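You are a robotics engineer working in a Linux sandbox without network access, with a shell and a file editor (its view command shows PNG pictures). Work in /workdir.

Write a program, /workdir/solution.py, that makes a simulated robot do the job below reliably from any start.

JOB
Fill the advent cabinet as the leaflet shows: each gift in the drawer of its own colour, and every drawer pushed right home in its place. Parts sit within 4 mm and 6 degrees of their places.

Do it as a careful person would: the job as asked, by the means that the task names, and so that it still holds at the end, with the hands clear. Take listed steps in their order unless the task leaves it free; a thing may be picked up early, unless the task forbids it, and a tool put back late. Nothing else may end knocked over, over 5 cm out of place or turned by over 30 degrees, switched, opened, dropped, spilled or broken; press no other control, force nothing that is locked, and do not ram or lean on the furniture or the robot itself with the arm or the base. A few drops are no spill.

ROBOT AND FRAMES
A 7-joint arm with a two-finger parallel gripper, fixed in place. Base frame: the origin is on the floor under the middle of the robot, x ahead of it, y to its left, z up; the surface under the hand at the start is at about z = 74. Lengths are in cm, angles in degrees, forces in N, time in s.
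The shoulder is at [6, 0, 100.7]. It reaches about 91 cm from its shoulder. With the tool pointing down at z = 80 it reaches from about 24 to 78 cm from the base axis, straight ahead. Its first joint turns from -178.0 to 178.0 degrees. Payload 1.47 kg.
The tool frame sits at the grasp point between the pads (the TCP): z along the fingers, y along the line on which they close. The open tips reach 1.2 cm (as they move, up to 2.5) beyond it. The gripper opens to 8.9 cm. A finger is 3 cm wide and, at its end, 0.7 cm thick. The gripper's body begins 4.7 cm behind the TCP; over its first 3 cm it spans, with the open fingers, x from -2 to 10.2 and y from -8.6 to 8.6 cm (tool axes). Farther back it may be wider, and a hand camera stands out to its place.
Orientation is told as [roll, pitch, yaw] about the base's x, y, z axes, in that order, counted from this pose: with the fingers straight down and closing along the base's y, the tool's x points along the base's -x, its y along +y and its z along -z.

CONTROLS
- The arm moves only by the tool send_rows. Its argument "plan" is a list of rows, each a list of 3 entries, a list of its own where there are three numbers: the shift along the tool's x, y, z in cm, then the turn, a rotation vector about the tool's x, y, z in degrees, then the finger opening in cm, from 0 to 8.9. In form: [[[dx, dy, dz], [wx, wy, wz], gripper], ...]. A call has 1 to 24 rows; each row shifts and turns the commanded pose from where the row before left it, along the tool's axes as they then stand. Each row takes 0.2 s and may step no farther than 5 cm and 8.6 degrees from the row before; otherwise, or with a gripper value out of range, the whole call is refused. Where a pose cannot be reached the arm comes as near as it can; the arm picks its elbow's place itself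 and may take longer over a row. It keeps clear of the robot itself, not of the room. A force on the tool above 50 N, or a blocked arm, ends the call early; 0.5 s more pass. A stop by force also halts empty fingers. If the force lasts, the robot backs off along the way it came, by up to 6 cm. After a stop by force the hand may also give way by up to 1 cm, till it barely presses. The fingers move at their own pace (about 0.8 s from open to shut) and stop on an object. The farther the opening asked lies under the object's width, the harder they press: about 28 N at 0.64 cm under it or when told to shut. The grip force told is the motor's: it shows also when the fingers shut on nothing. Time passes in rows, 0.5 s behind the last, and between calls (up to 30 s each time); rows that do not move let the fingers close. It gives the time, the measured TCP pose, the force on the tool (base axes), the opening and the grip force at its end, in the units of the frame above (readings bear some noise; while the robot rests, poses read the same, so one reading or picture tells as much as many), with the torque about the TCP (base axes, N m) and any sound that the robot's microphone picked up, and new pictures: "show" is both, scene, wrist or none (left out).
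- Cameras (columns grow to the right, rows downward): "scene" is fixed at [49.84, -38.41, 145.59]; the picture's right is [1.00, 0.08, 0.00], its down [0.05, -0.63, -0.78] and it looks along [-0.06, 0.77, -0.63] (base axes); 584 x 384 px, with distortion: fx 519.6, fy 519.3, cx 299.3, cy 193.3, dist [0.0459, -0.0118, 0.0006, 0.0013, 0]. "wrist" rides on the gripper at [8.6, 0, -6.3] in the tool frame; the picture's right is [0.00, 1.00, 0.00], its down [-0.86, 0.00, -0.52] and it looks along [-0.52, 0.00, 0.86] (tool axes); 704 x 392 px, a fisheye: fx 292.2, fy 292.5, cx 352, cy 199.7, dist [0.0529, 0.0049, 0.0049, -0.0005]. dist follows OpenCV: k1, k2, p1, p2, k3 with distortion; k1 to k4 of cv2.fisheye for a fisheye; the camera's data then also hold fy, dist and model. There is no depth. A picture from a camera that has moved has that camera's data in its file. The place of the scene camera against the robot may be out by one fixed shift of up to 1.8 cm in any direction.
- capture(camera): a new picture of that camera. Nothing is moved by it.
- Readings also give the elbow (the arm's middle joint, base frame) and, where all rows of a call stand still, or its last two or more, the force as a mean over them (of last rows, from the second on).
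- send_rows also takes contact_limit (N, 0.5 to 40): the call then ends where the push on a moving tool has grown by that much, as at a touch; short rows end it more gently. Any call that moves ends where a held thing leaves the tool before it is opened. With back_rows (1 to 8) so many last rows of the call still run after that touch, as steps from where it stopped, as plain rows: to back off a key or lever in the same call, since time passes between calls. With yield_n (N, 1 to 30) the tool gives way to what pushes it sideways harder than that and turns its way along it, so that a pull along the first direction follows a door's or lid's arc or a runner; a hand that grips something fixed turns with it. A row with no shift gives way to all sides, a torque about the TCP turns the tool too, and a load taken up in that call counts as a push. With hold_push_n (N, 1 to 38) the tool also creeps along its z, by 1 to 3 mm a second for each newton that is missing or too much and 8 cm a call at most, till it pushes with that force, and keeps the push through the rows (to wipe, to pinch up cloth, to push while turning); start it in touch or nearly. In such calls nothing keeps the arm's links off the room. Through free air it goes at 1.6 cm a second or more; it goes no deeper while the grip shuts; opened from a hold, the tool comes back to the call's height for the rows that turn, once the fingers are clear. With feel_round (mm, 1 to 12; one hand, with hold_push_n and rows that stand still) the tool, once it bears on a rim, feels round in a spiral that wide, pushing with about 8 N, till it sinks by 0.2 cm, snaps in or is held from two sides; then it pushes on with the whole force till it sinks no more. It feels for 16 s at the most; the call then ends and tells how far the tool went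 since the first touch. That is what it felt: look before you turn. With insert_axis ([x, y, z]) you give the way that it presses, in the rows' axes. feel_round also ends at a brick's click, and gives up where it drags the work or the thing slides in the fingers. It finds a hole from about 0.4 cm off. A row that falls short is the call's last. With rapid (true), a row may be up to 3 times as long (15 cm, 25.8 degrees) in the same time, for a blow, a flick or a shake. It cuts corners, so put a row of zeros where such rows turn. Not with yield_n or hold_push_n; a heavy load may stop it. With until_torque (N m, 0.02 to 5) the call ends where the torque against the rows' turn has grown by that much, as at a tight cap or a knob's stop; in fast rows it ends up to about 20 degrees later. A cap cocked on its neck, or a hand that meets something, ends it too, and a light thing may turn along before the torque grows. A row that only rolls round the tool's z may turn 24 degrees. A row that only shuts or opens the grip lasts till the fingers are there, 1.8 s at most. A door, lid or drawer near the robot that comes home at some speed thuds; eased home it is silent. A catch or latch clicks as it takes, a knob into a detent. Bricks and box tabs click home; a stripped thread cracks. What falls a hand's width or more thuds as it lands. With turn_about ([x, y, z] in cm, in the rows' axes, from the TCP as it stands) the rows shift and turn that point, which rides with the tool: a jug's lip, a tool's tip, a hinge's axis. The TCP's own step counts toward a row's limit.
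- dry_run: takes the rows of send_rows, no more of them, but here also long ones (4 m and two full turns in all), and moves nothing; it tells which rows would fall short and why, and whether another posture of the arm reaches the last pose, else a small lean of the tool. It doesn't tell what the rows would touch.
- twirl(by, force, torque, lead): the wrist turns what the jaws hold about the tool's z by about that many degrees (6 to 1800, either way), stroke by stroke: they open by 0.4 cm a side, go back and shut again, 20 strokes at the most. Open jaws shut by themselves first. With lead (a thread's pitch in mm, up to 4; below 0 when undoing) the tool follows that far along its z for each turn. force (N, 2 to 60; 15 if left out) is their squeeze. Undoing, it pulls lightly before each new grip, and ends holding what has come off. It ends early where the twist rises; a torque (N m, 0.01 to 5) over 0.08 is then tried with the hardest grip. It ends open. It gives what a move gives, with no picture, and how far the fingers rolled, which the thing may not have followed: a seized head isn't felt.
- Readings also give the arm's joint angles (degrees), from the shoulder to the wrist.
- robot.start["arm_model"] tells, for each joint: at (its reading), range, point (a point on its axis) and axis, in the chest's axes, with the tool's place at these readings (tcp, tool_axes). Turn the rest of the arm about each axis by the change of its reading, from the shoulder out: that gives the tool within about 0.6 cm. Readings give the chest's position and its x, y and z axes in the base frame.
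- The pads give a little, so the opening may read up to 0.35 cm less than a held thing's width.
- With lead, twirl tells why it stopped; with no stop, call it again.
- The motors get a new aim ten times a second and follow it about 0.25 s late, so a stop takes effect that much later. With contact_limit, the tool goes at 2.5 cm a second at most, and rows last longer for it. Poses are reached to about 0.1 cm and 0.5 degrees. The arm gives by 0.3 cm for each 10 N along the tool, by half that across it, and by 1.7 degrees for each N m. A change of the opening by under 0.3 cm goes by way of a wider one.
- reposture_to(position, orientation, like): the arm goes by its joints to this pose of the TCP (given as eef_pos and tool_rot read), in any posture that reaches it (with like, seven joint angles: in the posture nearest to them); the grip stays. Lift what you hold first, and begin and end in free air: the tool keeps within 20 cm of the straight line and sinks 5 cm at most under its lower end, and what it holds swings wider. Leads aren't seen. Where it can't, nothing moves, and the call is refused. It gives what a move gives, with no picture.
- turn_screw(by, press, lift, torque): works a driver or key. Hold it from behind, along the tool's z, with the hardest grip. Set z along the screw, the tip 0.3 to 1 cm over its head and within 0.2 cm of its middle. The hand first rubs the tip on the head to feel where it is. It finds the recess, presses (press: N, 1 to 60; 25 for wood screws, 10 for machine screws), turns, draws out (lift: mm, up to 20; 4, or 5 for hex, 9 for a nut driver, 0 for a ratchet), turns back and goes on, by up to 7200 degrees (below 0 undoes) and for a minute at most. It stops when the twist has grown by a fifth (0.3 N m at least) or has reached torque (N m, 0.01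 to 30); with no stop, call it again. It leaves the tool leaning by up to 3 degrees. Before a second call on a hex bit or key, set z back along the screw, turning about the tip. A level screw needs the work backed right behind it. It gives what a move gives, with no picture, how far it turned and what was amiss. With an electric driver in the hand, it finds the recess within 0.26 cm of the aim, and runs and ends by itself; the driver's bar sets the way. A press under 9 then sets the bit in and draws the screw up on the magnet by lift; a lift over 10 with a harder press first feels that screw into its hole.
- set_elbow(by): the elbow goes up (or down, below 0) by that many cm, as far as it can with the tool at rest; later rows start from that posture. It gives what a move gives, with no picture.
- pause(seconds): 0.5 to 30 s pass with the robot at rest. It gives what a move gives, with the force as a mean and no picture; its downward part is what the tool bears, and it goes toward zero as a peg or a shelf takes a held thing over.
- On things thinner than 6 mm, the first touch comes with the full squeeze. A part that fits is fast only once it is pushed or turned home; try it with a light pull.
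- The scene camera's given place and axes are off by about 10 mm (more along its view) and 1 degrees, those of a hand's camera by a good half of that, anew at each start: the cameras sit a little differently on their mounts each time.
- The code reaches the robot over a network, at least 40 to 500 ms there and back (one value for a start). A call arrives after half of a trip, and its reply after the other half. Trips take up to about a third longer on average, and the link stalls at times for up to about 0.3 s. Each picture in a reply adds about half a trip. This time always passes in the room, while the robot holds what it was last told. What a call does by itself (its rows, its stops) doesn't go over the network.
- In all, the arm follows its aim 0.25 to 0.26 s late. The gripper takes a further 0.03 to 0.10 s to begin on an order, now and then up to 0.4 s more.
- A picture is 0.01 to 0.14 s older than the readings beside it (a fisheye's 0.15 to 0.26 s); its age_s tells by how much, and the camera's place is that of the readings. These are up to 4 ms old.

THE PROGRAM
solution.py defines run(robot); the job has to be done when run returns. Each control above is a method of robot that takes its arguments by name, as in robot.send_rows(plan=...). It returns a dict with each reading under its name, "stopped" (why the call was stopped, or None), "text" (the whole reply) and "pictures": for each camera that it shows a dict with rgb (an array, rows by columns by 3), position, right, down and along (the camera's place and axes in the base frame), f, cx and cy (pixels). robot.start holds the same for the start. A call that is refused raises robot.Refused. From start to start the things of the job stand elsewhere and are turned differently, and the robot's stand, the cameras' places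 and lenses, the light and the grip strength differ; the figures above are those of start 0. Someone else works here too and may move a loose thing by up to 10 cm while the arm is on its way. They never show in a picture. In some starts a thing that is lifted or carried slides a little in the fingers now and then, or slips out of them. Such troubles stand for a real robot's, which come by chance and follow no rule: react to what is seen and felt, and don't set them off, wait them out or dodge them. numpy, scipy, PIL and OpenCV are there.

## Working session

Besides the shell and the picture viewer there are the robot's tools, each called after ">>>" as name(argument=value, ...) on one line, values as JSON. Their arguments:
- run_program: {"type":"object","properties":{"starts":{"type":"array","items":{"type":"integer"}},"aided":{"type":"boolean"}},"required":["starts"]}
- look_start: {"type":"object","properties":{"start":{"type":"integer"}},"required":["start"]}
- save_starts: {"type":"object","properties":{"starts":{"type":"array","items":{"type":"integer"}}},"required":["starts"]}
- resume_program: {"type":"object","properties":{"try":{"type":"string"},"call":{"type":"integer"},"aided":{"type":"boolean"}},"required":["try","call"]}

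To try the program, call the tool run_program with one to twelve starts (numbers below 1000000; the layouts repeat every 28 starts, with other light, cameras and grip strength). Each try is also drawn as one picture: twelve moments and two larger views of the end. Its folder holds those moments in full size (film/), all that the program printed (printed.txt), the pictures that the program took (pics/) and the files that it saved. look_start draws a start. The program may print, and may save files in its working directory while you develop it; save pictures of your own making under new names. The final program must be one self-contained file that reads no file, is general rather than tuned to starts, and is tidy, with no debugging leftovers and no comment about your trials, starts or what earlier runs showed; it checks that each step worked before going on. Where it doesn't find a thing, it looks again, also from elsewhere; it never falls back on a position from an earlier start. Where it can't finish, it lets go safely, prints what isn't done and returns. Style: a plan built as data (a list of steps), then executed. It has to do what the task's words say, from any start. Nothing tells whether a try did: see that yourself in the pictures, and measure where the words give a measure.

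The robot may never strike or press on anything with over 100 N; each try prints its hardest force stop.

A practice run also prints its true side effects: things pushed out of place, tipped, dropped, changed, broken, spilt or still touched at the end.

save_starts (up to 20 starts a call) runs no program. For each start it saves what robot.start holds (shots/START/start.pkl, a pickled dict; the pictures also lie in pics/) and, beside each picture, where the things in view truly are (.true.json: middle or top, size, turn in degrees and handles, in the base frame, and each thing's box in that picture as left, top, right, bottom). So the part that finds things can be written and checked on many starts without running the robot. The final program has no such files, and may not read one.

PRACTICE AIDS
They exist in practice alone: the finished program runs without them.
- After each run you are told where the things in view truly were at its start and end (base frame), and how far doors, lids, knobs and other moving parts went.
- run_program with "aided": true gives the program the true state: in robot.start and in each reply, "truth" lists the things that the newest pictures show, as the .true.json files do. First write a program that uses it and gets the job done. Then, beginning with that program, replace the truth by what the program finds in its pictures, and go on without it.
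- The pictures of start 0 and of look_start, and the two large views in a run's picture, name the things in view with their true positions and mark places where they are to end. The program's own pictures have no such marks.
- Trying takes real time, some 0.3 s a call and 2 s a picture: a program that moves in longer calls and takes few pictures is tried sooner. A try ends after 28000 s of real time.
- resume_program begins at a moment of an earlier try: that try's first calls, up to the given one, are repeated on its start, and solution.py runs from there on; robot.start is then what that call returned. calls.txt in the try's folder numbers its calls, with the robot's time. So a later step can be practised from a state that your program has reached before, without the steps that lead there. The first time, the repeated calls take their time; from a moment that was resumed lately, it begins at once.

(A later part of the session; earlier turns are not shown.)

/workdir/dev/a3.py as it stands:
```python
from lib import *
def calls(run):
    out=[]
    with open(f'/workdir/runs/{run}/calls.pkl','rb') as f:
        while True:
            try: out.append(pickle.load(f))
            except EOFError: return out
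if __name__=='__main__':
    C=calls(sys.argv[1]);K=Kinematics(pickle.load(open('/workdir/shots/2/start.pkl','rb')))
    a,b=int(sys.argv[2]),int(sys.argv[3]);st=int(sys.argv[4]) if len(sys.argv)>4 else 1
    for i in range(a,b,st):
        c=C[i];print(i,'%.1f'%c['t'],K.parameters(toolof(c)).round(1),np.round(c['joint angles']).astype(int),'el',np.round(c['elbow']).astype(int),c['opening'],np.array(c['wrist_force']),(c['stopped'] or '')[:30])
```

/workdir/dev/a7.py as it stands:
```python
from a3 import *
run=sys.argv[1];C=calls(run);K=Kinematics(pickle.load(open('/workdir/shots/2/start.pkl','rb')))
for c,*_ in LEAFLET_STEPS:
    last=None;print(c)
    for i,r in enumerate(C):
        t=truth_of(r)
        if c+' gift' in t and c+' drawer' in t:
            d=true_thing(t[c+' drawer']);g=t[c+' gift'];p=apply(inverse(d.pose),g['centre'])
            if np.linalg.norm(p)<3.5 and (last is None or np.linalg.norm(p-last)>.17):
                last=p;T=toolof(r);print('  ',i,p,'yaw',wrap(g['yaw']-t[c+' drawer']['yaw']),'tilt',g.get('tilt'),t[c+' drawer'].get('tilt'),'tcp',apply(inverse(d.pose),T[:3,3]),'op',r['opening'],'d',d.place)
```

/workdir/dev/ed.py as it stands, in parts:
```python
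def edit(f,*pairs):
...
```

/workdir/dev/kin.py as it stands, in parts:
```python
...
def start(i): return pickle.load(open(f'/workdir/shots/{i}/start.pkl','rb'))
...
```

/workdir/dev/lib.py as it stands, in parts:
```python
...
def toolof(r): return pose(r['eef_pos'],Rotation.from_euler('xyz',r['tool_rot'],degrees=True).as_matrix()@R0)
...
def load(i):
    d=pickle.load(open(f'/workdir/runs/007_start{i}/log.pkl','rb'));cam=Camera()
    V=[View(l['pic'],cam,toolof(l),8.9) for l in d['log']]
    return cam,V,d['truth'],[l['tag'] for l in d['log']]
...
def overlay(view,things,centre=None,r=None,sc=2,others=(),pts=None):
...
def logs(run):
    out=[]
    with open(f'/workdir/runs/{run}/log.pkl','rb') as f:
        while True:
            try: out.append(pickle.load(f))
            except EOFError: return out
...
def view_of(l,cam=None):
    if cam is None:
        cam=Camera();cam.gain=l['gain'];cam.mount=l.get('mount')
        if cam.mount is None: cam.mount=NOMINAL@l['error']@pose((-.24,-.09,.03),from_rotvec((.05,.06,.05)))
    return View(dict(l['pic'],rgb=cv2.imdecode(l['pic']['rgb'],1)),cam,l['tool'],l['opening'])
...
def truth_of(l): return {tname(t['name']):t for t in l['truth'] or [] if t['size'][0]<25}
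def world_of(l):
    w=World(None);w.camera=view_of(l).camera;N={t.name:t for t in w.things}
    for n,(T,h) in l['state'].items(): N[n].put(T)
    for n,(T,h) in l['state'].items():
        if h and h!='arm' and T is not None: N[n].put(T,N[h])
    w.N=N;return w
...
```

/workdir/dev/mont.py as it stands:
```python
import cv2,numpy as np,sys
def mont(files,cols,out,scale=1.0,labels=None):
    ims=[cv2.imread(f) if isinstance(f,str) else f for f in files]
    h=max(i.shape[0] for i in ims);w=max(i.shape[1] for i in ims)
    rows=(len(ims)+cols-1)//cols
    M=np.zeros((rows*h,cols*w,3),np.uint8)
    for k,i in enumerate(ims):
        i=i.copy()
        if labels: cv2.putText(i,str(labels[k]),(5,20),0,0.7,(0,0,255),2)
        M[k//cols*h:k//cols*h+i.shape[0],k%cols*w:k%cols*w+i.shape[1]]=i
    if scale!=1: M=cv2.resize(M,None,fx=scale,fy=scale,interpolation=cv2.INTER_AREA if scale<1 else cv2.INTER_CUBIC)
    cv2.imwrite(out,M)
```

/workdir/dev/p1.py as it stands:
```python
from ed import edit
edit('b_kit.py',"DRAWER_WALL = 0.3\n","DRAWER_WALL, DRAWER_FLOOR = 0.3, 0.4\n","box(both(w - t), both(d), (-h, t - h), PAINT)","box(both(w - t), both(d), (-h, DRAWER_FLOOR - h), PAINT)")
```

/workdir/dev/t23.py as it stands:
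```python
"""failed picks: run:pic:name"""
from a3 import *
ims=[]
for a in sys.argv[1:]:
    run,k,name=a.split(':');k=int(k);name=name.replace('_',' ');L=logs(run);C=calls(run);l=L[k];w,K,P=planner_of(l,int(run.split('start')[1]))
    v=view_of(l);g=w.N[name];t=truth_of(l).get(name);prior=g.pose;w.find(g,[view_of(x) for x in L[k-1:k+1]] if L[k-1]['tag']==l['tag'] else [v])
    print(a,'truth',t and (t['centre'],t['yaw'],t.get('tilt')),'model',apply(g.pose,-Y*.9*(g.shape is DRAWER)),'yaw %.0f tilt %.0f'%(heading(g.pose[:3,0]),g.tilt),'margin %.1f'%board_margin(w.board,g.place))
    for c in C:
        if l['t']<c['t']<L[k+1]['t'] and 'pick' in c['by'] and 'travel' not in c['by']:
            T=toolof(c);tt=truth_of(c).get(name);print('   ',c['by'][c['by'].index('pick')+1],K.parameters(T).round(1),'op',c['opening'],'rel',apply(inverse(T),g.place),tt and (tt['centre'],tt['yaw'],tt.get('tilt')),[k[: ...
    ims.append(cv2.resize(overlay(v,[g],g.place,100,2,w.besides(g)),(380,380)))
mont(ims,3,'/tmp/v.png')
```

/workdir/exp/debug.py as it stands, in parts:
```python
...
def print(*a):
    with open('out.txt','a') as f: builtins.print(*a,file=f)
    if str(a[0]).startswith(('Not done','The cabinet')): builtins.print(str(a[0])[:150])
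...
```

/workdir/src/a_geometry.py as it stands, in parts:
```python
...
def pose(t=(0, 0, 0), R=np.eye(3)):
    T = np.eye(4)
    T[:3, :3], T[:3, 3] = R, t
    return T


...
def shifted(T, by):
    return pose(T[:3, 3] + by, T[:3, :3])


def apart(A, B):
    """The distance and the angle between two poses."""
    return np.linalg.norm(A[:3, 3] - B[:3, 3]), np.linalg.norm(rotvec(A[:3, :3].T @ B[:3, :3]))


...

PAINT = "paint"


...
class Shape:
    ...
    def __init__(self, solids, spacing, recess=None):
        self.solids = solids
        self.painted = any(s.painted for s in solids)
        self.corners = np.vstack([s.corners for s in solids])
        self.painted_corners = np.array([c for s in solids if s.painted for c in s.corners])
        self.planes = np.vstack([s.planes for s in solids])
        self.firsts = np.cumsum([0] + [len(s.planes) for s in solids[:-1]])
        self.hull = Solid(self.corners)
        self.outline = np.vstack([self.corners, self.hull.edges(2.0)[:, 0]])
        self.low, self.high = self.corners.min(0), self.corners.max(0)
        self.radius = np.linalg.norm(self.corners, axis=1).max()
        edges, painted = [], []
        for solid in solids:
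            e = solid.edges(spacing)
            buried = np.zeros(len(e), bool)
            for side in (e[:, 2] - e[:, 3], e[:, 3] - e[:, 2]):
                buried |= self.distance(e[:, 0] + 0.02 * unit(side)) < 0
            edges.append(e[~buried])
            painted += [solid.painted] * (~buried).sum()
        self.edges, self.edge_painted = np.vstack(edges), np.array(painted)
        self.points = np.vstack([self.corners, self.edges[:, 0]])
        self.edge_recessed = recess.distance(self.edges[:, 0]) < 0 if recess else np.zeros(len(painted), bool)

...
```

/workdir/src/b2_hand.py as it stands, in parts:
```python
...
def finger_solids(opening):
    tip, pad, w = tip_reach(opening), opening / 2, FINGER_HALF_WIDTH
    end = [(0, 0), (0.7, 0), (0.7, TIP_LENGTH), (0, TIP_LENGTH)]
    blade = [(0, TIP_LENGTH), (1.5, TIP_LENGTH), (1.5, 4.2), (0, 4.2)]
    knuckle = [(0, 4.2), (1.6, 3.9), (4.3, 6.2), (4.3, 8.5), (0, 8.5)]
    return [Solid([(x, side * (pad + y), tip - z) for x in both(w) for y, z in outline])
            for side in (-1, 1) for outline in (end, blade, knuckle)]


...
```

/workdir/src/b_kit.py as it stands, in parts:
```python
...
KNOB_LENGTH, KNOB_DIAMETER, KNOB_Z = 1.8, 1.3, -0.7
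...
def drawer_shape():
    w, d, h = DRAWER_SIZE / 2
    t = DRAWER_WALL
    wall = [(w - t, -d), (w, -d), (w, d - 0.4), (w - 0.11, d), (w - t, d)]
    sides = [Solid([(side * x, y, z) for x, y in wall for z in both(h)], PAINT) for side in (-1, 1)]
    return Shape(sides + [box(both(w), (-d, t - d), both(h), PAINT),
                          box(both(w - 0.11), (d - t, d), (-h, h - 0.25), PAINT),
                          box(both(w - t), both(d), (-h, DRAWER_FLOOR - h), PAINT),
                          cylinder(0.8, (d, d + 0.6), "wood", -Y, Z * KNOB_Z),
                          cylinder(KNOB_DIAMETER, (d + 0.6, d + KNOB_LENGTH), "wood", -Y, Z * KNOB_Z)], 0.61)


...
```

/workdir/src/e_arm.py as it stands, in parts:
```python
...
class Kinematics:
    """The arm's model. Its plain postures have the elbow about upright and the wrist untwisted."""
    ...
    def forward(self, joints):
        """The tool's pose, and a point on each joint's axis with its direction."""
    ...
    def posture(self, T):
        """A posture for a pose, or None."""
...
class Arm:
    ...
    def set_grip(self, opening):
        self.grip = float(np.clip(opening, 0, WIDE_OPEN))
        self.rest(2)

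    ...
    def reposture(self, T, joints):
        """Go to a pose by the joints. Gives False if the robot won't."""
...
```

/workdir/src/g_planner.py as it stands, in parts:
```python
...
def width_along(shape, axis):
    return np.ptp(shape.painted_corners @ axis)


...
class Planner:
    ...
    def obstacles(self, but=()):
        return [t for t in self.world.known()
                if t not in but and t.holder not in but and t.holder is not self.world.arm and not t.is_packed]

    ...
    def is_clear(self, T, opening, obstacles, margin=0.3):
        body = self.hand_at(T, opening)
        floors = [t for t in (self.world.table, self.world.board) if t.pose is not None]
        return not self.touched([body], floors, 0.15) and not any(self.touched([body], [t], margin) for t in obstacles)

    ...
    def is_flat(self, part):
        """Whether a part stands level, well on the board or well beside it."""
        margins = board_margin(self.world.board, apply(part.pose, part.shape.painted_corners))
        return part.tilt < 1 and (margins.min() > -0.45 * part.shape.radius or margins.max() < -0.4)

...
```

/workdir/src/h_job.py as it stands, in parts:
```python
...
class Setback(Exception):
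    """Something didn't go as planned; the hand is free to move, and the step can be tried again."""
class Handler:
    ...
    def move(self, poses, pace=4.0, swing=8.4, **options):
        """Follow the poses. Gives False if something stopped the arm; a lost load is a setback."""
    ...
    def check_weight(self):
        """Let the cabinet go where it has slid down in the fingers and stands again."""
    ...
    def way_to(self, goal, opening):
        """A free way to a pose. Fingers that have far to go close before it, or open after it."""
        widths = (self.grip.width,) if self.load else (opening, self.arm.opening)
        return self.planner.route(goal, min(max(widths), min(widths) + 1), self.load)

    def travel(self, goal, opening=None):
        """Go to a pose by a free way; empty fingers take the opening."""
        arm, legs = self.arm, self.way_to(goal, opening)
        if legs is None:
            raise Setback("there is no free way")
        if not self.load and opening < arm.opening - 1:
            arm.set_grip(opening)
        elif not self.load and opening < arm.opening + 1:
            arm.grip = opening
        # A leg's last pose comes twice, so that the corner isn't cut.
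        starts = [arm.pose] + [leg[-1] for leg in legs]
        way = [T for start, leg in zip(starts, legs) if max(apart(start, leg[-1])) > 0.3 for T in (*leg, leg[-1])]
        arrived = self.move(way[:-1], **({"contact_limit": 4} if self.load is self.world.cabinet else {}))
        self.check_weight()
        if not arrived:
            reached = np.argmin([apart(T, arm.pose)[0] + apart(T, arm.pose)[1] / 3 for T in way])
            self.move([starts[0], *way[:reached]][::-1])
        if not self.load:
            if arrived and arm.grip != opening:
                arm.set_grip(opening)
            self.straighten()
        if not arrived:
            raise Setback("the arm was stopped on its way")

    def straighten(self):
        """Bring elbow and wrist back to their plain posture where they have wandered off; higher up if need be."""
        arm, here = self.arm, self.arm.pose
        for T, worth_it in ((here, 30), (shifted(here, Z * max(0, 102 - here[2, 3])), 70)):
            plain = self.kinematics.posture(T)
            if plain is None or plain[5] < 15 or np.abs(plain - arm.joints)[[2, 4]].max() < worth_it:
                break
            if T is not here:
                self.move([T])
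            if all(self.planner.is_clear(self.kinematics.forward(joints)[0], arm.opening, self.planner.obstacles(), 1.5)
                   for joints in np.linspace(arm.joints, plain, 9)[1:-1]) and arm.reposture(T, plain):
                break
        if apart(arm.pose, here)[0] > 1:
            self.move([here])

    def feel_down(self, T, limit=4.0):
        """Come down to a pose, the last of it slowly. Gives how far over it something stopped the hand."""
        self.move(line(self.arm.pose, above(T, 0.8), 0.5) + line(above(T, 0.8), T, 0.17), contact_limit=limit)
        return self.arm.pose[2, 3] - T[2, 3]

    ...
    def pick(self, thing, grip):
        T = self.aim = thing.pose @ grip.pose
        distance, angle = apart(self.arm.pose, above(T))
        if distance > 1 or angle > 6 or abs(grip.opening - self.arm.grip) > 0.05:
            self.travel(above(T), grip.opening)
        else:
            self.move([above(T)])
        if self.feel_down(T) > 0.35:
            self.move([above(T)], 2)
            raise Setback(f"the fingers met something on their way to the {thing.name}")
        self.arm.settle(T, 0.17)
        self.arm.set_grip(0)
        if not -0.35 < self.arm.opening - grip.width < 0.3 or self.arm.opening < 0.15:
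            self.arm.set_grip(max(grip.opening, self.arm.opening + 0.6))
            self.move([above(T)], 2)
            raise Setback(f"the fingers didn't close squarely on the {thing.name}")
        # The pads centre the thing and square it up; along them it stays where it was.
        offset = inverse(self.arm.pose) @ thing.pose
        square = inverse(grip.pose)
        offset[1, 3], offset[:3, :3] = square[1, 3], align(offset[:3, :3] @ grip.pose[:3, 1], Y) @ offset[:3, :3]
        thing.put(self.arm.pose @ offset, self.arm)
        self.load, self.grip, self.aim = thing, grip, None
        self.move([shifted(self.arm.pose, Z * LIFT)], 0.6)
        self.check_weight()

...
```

```bash
cd /workdir/dev; python t23.py 019_start17:53:pink_gift 018_start15:54:teal_gift 018_start22:58:pink_gift 2>&1 | grep -E "truth|feel" | cut -c1-200; python - <<'E'
from lib import *
L=logs('019_start10');l=L[68];w=world_of(l);v=view_of(l)
cv2.imwrite('/tmp/v.png',overlay(v,[],sc=1.6))
# finger geometry seen from the scene camera is too small; print the world near the hand instead
print({n:(t['centre']) for n,t in truth_of(l).items()})
E
```

```text
019_start17:53:pink_gift truth ([48.8, 59.4, 74.9], 133.0, 0) model [48.73 59.26 74.9 ] yaw 43 tilt 0 margin -1.8
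    feel_down [ 73.   54.3  77.1  -2.5 -14.5 -10.9] op 4.11 rel [-0.49  0.1   2.15] ([53.0, 56.1, 74.9], 133.0, 0) [] [ 18  69 -26  42  25]
018_start15:54:teal_gift truth ([9.4, 49.0, 75.0], -41.0, 0) model [ 9.4  49.05 75.  ] yaw -5 tilt 0 margin -3.2
    feel_down [49.  86.  77.7  0.1  0.1 59.2] op 4.21 rel [0.09 0.08 2.69] ([14.0, 45.2, 75.0], -42.0, 0) [] [  4 124  -2  35 -57]
018_start22:58:pink_gift truth ([57.4, 7.8, 74.9], 91.0, 0) model [57.45  7.78 74.9 ] yaw 90 tilt 0 margin -6.1
    feel_down [52.1  8.6 77.6 -0.4 -0.1 -8.8] op 4.06 rel [-0.03 -0.02  2.71] ([63.6, 12.9, 74.9], 90.0, 0) [] [  2 117  -2  37  11]
{'cabinet': [54.8, 36.4, 83.5], 'red drawer': [48.0, 40.9, 84.5], 'red gift': [48.8, 41.7, 84.0], 'green drawer': [51.7, 37.1, 84.5], 'green gift': [52.3, 37.8, 84.0], 'yellow drawer': [55.5, 33.3, 84.5], 'yellow gift': [56.1, 34.1, 84.1], 'blue drawer': [59.3, 29.5, 84.5], 'blue gift': [60.0, 30.2, 84.0], 'pink drawer': [47.9, 40.9, 80.3], 'pink gift': [48.5, 41.7, 79.8], 'teal drawer': [51.7, 37.1, 80.3], 'teal gift': [52.4, 37.8, 79.9], 'orange drawer': [29.5, 39.4, 76.7], 'orange gift': [41.7, 32.9, 75.8], 'purple drawer': [59.0, 17.2, 76.7]}
```

View /tmp/v.png

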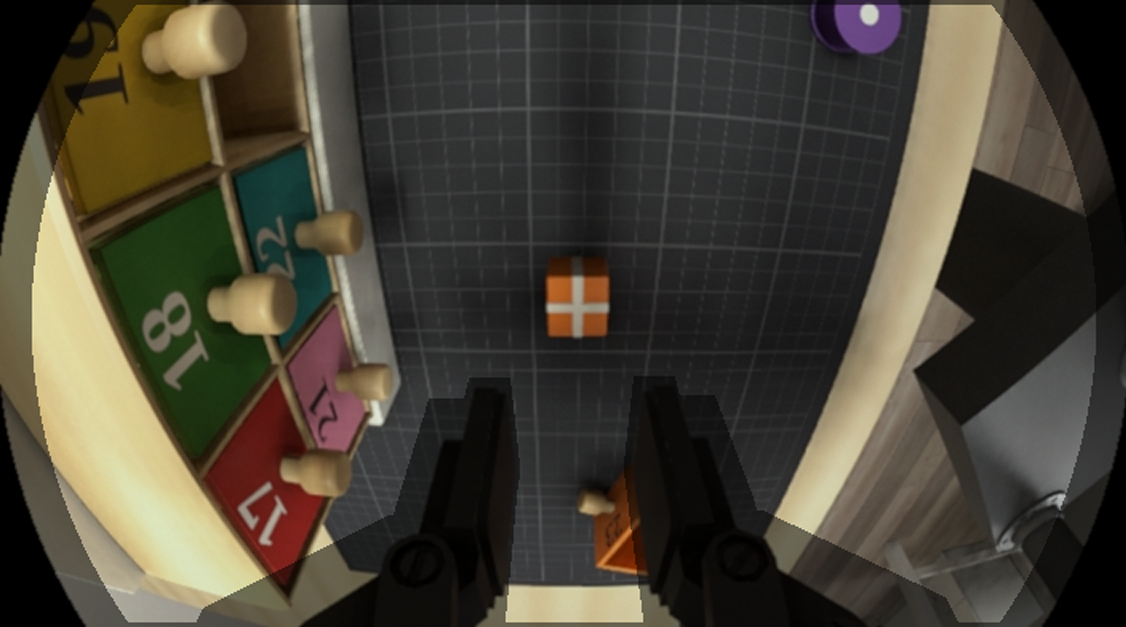

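```bash
cd /workdir/dev; python - <<'E'
from ed import edit
edit('b2_hand.py',"    knuckle = [(0, 4.2), (1.6, 3.9), (4.3, 6.2), (4.3, 8.5), (0, 8.5)]\n","    bulge = 6.0 - 0.19 * opening\n    knuckle = [(0, 4.2), (1.6, 3.9), (bulge, 2.6 + 0.85 * bulge), (bulge, 9), (0, 9)]\n")
edit('g_planner.py',"    return np.ptp(shape.painted_corners @ axis)\n","    return np.ptp(shape.body_corners @ axis)\n","part.shape.painted_corners","part.shape.body_corners")
edit('a_geometry.py',"self.painted_corners = np.array([c for s in solids if s.painted for c in s.corners])","self.body_corners = np.vstack([s.corners for s in solids if s.finish != KNOB])",'PAINT = "paint"\n','PAINT, KNOB = "paint", "wood"\n')
edit('b_kit.py','(d, d + 0.6), "wood"','(d, d + 0.6), KNOB','d + KNOB_LENGTH), "wood"','d + KNOB_LENGTH), KNOB')
edit('h_job.py',"if self.feel_down(T) > 0.35:","if self.feel_down(T) > 0.45:",
('''    def travel(self, goal''','''    def feel_down('''),'''    def travel(self, goal, opening=None):
        """Go to a pose by a free way; empty fingers take the opening."""
        arm = self.arm
        if not self.load and self.twist(arm.pose) > 70 and apart(arm.pose, goal)[0] > 10:
            self.straighten()
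        legs = self.way_to(goal, opening)
        if legs is None:
            raise Setback("there is no free way")
        if not self.load and opening < arm.opening - 1:
            arm.set_grip(opening)
        elif not self.load and opening < arm.opening + 1:
            arm.grip = opening
        # A leg's last pose comes twice, so that the corner isn't cut.
        starts = [arm.pose] + [leg[-1] for leg in legs]
        way = [T for start, leg in zip(starts, legs) if max(apart(start, leg[-1])) > 0.3 for T in (*leg, leg[-1])]
        arrived = self.move(way[:-1], **({"contact_limit": 4} if self.load is self.world.cabinet else {}))
        self.check_weight()
        if not arrived:
            reached = np.argmin([apart(T, arm.pose)[0] + apart(T, arm.pose)[1] / 3 for T in way])
            self.move([starts[0], *way[:reached]][::-1])
            if self.load is not self.world.cabinet:
                self.straighten()
            raise Setback("the arm was stopped on its way")
        if not self.load:
            if arm.grip != opening:
                arm.set_grip(opening)
            self.straighten()
            if apart(arm.pose, goal)[0] > 1:
                self.move([goal])

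    def twist(self, T):
        """How far elbow and wrist are from their plain posture for a pose."""
        plain = self.kinematics.posture(T)
        return 0 if plain is None else np.abs(plain - self.arm.joints)[[2, 4]].max()

    def straighten(self):
        """Bring elbow and wrist back to their plain posture where they have wandered off; higher up if need be."""
        arm, here = self.arm, self.arm.pose
        for T, worth_it in ((here, 30), (shifted(here, Z * max(0, 102 - here[2, 3])), 70)):
            if self.twist(T) < worth_it:
                return
            plain = self.kinematics.posture(T)
            if plain[5] > 15:
                if T is not here:
                    self.move([T])
                swing = [self.kinematics.forward(joints)[0] for joints in np.linspace(arm.joints, plain, 9)[1:-1]]
                if all(self.planner.is_clear(P, arm.opening, self.planner.obstacles(), 4 if self.load else 1.5)
                       for P in swing) and arm.reposture(T, plain):
                    return

''')
E
grep -n painted_corners ../src/* *.py | head; python - <<'E'
from a3 import *
for run,i in (('019_start16',499),('019_start18',565),('019_start24',365)):
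    C=calls(run);K=Kinematics(pickle.load(open('/workdir/shots/%s/start.pkl'%run[9:],'rb')));T=toolof(C[i]);print(C[i]['joint angles'],K.posture(T),K.posture(shifted(T,Z*(102-T[2,3]))))
# how often is the wrist on the other branch, and where
n=Counter()
for d in glob.glob('/workdir/runs/019_start*'):
    for c in calls(d.split('/')[-1]):
        q=c['joint angles']
        if abs(q[2])>55 or abs(q[6])>170: n[(d[-2:],'>'.join(c['by'][:4]))]+=1
print(n)
E
python a7.py 019_start24 | sed -n '/teal/,/orange/p' | cut -c1-170
```

```text
[85.4, 13.1, 4.2, 138.3, 105.3, -22.4, -66.1] [ 62.25   2.52   2.04 147.6  -82.79   9.94  99.92] [ 73.83 -26.08  -0.44 143.2  -23.3   38.32  44.14]
[75.0, 22.3, 18.1, 124.0, 110.9, -29.1, -75.2] [ 71.97   9.67  -0.88 138.87 -73.06  12.37  94.52] [ 78.42 -15.23  -0.35 133.76 -25.27  37.89  48.55]
[77.6, 25.1, 5.3, 115.6, 124.5, -24.5, -94.4] [ 66.15  13.77  -2.29 134.25 -69.94   9.71  86.56] [ 70.96 -10.4   -0.28 129.62 -22.51  35.4   41.34]
Counter({('16', '<module>>run>run>push_home'): 15, ('26', '<module>>run>run>push_home'): 15, ('16', 'run>run>slide_in>try_cell'): 12, ('26', 'run>run>slide_in>try_cell'): 10, ('27', 'make_ready>relocate>reach_for>travel'): 7, ('16', 'make_ready>relocate>reach_for>travel'): 6, ('17', 'make_ready>relocate>reach_for>travel'): 5, ('17', '<module>>run>run>push_home'): 5, ('18', '<module>>run>run>push_home'): 5, ('14', '<module>>run>run>push_home'): 5, ('26', 'make_ready>relocate>reach_for>travel'): 5, ('24', '<module>>run>run>push_home'): 5, ('27', '<module>>run>run>push_home'): 4, ('13', '<module>>run>run>push_home'): 4, ('13', 'make_ready>relocate>set_down>travel'): 4, ('24', 'run>run>slide_in>try_cell'): 4, ('24', 'make_ready>relocate>reach_for>travel'): 4, ('27', 'run>run>slide_in>try_cell'): 3, ('27', 'relocate>reach_for>travel>straighten'):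 3, ('27', 'pack>make_ready>relocate>pick'): 3, ('27', 'run>check>travel_to_one_of>travel'): 3, ('18', 'make_ready>relocate>reach_for>travel'): 3, ('18', 'run>run>slide_in>try_cell'): 3, ('14', 'run>run>slide_in>try_cell'): 3, ('13', 'run>run>slide_in>try_cell'): 3, ('16', 'run>run>slide_in>travel'): 3, ('16', 'run>slide_in>try_cell>look'): 3, ('16', 'run>run>slide_in>let_go'): 3, ('16', '<module>>run>run>slide_in'): 3, ('16', 'run>push_home>see_drawers>look'): 3, ('25', 'run>run>slide_in>try_cell'): 3, ('25', '<module>>run>run>push_home'): 3, ('25', 'run>pack>reach_for>travel'): 3, ('26', 'run>pack>reach_for>travel'): 3, ('26', 'run>run>slide_in>travel'): 3, ('26', 'run>slide_in>try_cell>look'): 3, ('26', 'run>run>slide_in>let_go'): 3, ('26', '<module>>run>run>slide_in'): 3, ('26', 'run>push_home>see_drawers>look'): 3, ('24', 'run>run>slide_in>travel'): 3, ('24', 'run>slide_in>try_cell>look'): 3, ('24', 'run>push_home>see_drawers>look'): 3, ('24', 'make_ready>relocate>set_down>travel'): 3, ('17', 'move_cabinet>see_cabinet>travel_to_one_of>travel'): 2, ('17', 'relocate>reach_for>inspect>look'): 2, ('17', 'run>run>slide_in>travel'): 2, ('17', 'run>slide_in>try_cell>look'): 2, ('17', 'run>run>slide_in>try_cell'): 2, ('17', 'run>push_home>see_drawers>look'): 2, ('27', 'run>run>slide_in>travel'): 2, ('27', 'run>slide_in>try_cell>look'): 2, ('27', 'run>push_home>see_drawers>look'): 2, ('27', 'relocate>reach_for>inspect>look'): 2, ('27', 'make_ready>relocate>set_down>travel'): 2, ('27', 'make_ready>relocate>set_down>feel_down'): 2, ('27', 'make_ready>relocate>set_down>let_go'): 2, ('27', 'pack>make_ready>relocate>set_down'): 2, ('27', 'run>check>see_drawers>look'): 2, ('27', '_run_code><module>>run>run'): 2, ('18', 'make_ready>relocate>set_down>travel'): 2, ('18', 'run>regroup>views_from>travel'):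 2, ('18', 'run>check>travel_to_one_of>travel'): 2, ('14', 'run>run>slide_in>travel'): 2, ('10', 'run>run>slide_in>travel'): 2, ('10', 'make_ready>relocate>reach_for>travel'): 2, ('13', 'make_ready>relocate>reach_for>travel'): 2, ('13', 'make_ready>relocate>set_down>feel_down'): 2, ('13', 'make_ready>relocate>set_down>let_go'): 2, ('13', 'pack>make_ready>relocate>set_down'): 2, ('13', 'run>pack>reach_for>travel'): 2, ('16', 'run>regroup>views_from>travel'): 2, ('16', 'run>check>travel_to_one_of>travel'): 2, ('25', 'make_ready>relocate>set_down>travel'): 2, ('26', 'make_ready>relocate>set_down>travel'): 2, ('26', 'run>check>travel_to_one_of>travel'): 2, ('24', 'pack>make_ready>relocate>set_down'): 2, ('24', 'run>regroup>views_from>travel'): 2, ('17', 'pack>make_ready>relocate>pick'): 1, ('17', 'make_ready>relocate>set_down>travel'): 1, ('17', 'make_ready>relocate>set_down>feel_down'): 1, ('17', 'make_ready>relocate>set_down>let_go'): 1, ('17', 'pack>make_ready>relocate>set_down'): 1, ('17', '<module>>run>run>slide_in'): 1, ('17', 'run>run>push_home>travel'): 1, ('17', 'reach_for>inspect>travel_to_one_of>travel'): 1, ('27', 'reach_for>inspect>travel_to_one_of>travel'): 1, ('27', 'inspect>travel_to_one_of>travel>straighten'): 1, ('27', 'run>pack>reach_for>travel'): 1, ('27', 'make_ready>relocate>pick>feel_down'): 1, ('18', 'make_ready>relocate>set_down>feel_down'): 1, ('18', 'make_ready>relocate>set_down>let_go'): 1, ('18', 'look_into>make_ready>relocate>set_down'): 1, ('18', 'pack>look_into>reach_for>travel'): 1, ('18', 'reach_for>inspect>travel_to_one_of>travel'): 1, ('18', 'run>run>slide_in>travel'): 1, ('18', 'run>slide_in>try_cell>look'): 1, ('18', 'run>run>slide_in>let_go'): 1, ('18', '<module>>run>run>slide_in'): 1, ('18', 'run>push_home>see_drawers>look'): 1, ('14',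 'run>slide_in>try_cell>look'): 1, ('14', 'run>run>slide_in>let_go'): 1, ('14', '<module>>run>run>slide_in'): 1, ('14', 'run>push_home>see_drawers>look'): 1, ('14', 'relocate>reach_for>travel>straighten'): 1, ('10', 'run>slide_in>try_cell>look'): 1, ('10', 'run>run>slide_in>try_cell'): 1, ('10', '<module>>run>run>push_home'): 1, ('10', 'run>push_home>see_drawers>look'): 1, ('10', 'relocate>reach_for>inspect>look'): 1, ('10', 'reach_for>inspect>travel_to_one_of>travel'): 1, ('10', 'run>pack>reach_for>travel'): 1, ('10', 'pack>reach_for>travel>straighten'): 1, ('13', 'run>run>slide_in>travel'): 1, ('13', 'run>slide_in>try_cell>look'): 1, ('13', '<module>>run>run>slide_in'): 1, ('13', 'run>push_home>see_drawers>look'): 1, ('13', 'relocate>reach_for>inspect>look'): 1, ('13', 'reach_for>inspect>travel_to_one_of>travel'): 1, ('25', 'run>run>slide_in>travel'): 1, ('25', 'run>slide_in>try_cell>look'): 1, ('25', '<module>>run>run>slide_in'): 1, ('25', 'run>push_home>see_drawers>look'): 1, ('25', 'make_ready>relocate>set_down>feel_down'): 1, ('25', 'make_ready>relocate>set_down>let_go'): 1, ('25', 'pack>make_ready>relocate>set_down'): 1, ('25', 'pack>reach_for>travel>straighten'): 1, ('26', 'make_ready>relocate>set_down>feel_down'): 1, ('26', 'make_ready>relocate>set_down>let_go'): 1, ('26', 'pack>make_ready>relocate>set_down'): 1, ('24', 'run>survey>views_from>travel'): 1, ('24', '<module>>run>run>slide_in'): 1, ('24', 'run>pack>reach_for>travel'): 1, ('24', 'make_ready>relocate>set_down>feel_down'): 1, ('24', 'make_ready>relocate>set_down>let_go'): 1, ('24', 'centre>look_into>reach_for>travel'): 1, ('12', 'move_cabinet>relocate>set_down>travel'): 1, ('12', 'move_cabinet>relocate>set_down>feel_down'): 1, ('12', 'move_cabinet>relocate>set_down>let_go'): 1, ('12', 'stand_cabinet>move_cabinet>relocate>set_down'):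 1, ('12', 'stand_cabinet>move_cabinet>reach_for>travel'): 1})
teal
   395 [0.01 0.1  1.  ] yaw 117.0 tilt 0 0 tcp [0.04 0.04 3.72] op 2.44 d [31.41 38.1  76.7 ]
   396 [-0.01  0.01 -0.4 ] yaw 116.0 tilt 0 0 tcp [0.04 0.11 3.68] op 2.92 d [31.41 38.1  76.7 ]
   408 [-0.16  0.34 -0.4 ] yaw 117.0 tilt 0 0 tcp [-0.03 -3.48  1.33] op 4.79 d [32.03 44.33 79.6 ]
   409 [-0.57  1.22 -0.4 ] yaw 116.0 tilt 0 0 tcp [-0.06 -3.51  1.29] op 4.79 d [31.94 45.74 80.4 ]
   427 [ 0.1   0.09 -0.4 ] yaw 116.0 tilt 0 0 tcp [ 0.25 -0.65  3.02] op 0.0 d [31.51 38.   76.7 ]
   449 [ 0.   -0.05 -0.4 ] yaw 116.0 tilt 0 0 tcp [-0.03 -5.44  1.55] op 2.11 d [38.04 51.84 80.3 ]
orange
```

```bash
cd /workdir; ls; wc -l src/*; cat dev/build.py; cat dev/fake.py | head -150; ls dev; ls runs | tail -30
```

```text
dev
exp
pics
runs
shots
solution.py
src
start0
   172 src/a_geometry.py
    32 src/b2_hand.py
   166 src/b_kit.py
   315 src/c_vision.py
   246 src/d_search.py
   181 src/e_arm.py
   133 src/f_world.py
   318 src/g_planner.py
   618 src/h_job.py
  2181 total
import glob,sys
s=''.join(open(f).read() for f in sorted(glob.glob('/workdir/src/*.py'),key=lambda f:f.replace('_','!')))
for f in sys.argv[1:]: s+='\n'+open(f).read()
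open('/workdir/solution.py','w').write(s.rstrip('\n')+'\n')
"""Kinematic stand-in: the world model is the truth; tests reach, grips, routes and the plan's logic."""
from lib import *
import traceback
class Fake:
    class Refused(Exception): pass
    def __init__(s,i):
        s.start=pickle.load(open(f'/workdir/shots/{i}/start.pkl','rb'));s.K=Kinematics(s.start);s.T=toolof(s.start);s.q=np.array(s.start['joint angles'],float)
        s.op=8.9;s.t=0;s.calls=0;s.pics=0;s.job=None;s.worst=[]
    def reading(s,stopped=None):
        s.calls+=1;s.t+=0.8
        return {'t':s.t,'eef_pos':s.T[:3,3],'tool_rot':Rotation.from_matrix(s.T[:3,:3]@R0).as_euler('xyz',degrees=True),'opening':s.op,'joint angles':s.q.copy(),'stopped':stopped,'wrist_force':[0,0,-6 if s.job and s.job.load is s.job.world.cabinet else 0]}
    def ik(s):
        q=s.K.solve(s.T,s.q)
        if q is None: q=s.K.posture(s.T)
        if q is None: s.worst.append(s.K.parameters(s.T).round())
        else: s.q=q
    def send_rows(s,plan,show=None,contact_limit=None,hold_push_n=None):
        assert 1<=len(plan)<=24
        for d,w,g in plan:
            assert np.linalg.norm(d)<=5 and np.linalg.norm(w)<=8.6
            s.T=s.T@pose(d,from_rotvec(w));s.t+=max(.2,np.linalg.norm(d)/2.5 if contact_limit else 0);s.ik()
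        if g==0: s.op=s.job.width
        else: s.op=g
        return s.reading()
    def reposture_to(s,position,orientation,like):
        s.q=np.array(like);s.T=pose(position,Rotation.from_euler('xyz',orientation,degrees=True).as_matrix()@R0);s.t+=1.5;s.rep=getattr(s,'rep',0)+1;return s.reading()
def play(i,state=None,verbose=False):
    R=Fake(i);S=state or pickle.load(open(f'/workdir/dev/state{i}.pkl','rb'));picks=[];ev=[]
    class J(Job):
        def __init__(s,r):
            super().__init__(r);r.job=s;w=s.world
            def pic(): r.pics+=1;s.arm.rest();return None
            w.picture=pic;w.review=lambda v:None;w.find=lambda t,v:t.pose is not None;w.calibrate=lambda*a:None
            w.follow_cabinet=lambda v:None;w.follow_load=lambda l,v:(0,0);w.follow_drawer=lambda d,v:True;w.follow_gift=lambda c,v:w.gifts[c].is_packed
        def pick(s,t,g):
            s.width=g.width;picks.append(t.name)
            if verbose: print('   pick',t.name,s.kinematics.parameters(t.pose@g.pose).round(),'t %.0f'%R.t)
            super().pick(t,g)
        def travel(s,goal,opening=None):
            try: super().travel(goal,opening)
            except Setback:
                K=s.kinematics;P=s.planner;ob=P.obstacles([s.load] if s.load else []);op=s.grip.width if s.load else opening
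                m='      noway %s -> %s load %s post %s touch %s %s'%(K.parameters(s.arm.pose).round(),K.parameters(goal).round(),s.load and s.load.name,K.posture(goal),[t.name for t in P.touched([P.hand_at(goal,max(op,s.arm.opening))],ob,.1)],[f.name for f in traceback.extract_stack()[-4:-1]])
                if not said: print(m);said.append(m)
                raise
        def reach_for(s,t,choose):
            try: return super().reach_for(t,choose)
            except Setback as e:
                if not said and 'gripped' in str(e):
                    P=s.planner;said.append(1)
                    print('      nogrip',t.name,np.round(s.kinematics.polar(t.place)),'z %.1f tilt %.0f margin %.1f'%(t.place[2],t.tilt,board_margin(s.world.board,t.place)),'leaf',apply(inverse(s.world.leaflet.pose),t.place),'cab',apply(inverse(s.world.cabinet.pose),t.place),[len(list(P.usable_grips(t,loose_grips(t),ob))) for ob in ([],[s.world.leaflet],[s.world.cabinet],None)])
                raise
    said=[]
    def survey(s):
        f=s.lookout(*LOOKOUTS[0]);s.arm.reposture(f,s.kinematics.posture(f))
        for v in s.views_from(LOOKOUTS): pass
        for t in s.world.things: t.pose=S[t.name]
    G=globals();import lib
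    oj,os_=lib.Job,lib.Job.survey;lib.Job.survey=survey
    lib.Job=J;lib.print=lambda m:(ev.append(m),verbose and print(m))
    t0=time.process_time()
    try: lib.run(R)
    except Exception: traceback.print_exc()
    finally: lib.Job=oj;oj.survey=os_
    extra=Counter(picks);extra.subtract({n:1 for n in SHAPES if ' ' in n})
    print(i,ev[-1][:150],'| t %.0f calls %d pics %d rep %d cpu %.0f'%(R.t,R.calls,R.pics,getattr(R,'rep',0),time.process_time()-t0),'short',len(R.worst),R.worst[:1],'extra',sum(v for v in extra.values() if v>0),dict(Counter(e.strip() for e in ev if e[0]==' ')),flush=True)
    return R
if __name__=='__main__':
    for i in eval(sys.argv[1]): play(i,verbose=len(sys.argv)>2)
F.pkl
P.pkl
a.txt
a1.py
a2.py
a3.py
a4.py
a5.py
a6.py
a7.py
b.txt
base.py
build.py
cal011.pkl
cal2.npy
cal2.pkl
col1.py
conf.py
data.py
dims.py
ed.py
f1.txt
f2.txt
fake.py
fin.py
fit1.py
fit2.py
fit3.py
geo.py
kin.py
lib.py
mkres.py
mont.py
p1.py
plotc.py
pr.sh
samples.pkl
samples.py
sb.py
sc0.png
sc1.png
sc2.png
show.py
state0.pkl
state1.pkl
state10.pkl
state11.pkl
state12.pkl
state13.pkl
state14.pkl
state15.pkl
state16.pkl
state17.pkl
state18.pkl
state19.pkl
state2.pkl
state20.pkl
state21.pkl
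state22.pkl
state23.pkl
state24.pkl
state3.pkl
state4.pkl
state5.pkl
state6.pkl
state7.pkl
state8.pkl
state9.pkl
states.py
t.png
t1.py
t10.py
t11.py
t12.py
t13.py
t14.py
t15.py
t16.py
t17.py
t18.py
t19.py
t2.py
t20.py
t21.py
t22.py
t23.py
t3.py
t4.py
t5.py
t6.py
t7.py
t8.py
t9.py
top.py
v1.py
wr0.png
wr1.png
wr2.png
018_start13
018_start14
018_start15
018_start16
018_start17
018_start18
018_start19
018_start20
018_start21
018_start22
018_start23
018_start24
019_start10
019_start12
019_start13
019_start14
019_start16
019_start17
019_start18
019_start23
019_start24
019_start25
019_start26
019_start27
020_start30
020_start33
020_start36
021_start30
021_start33
021_start36
```

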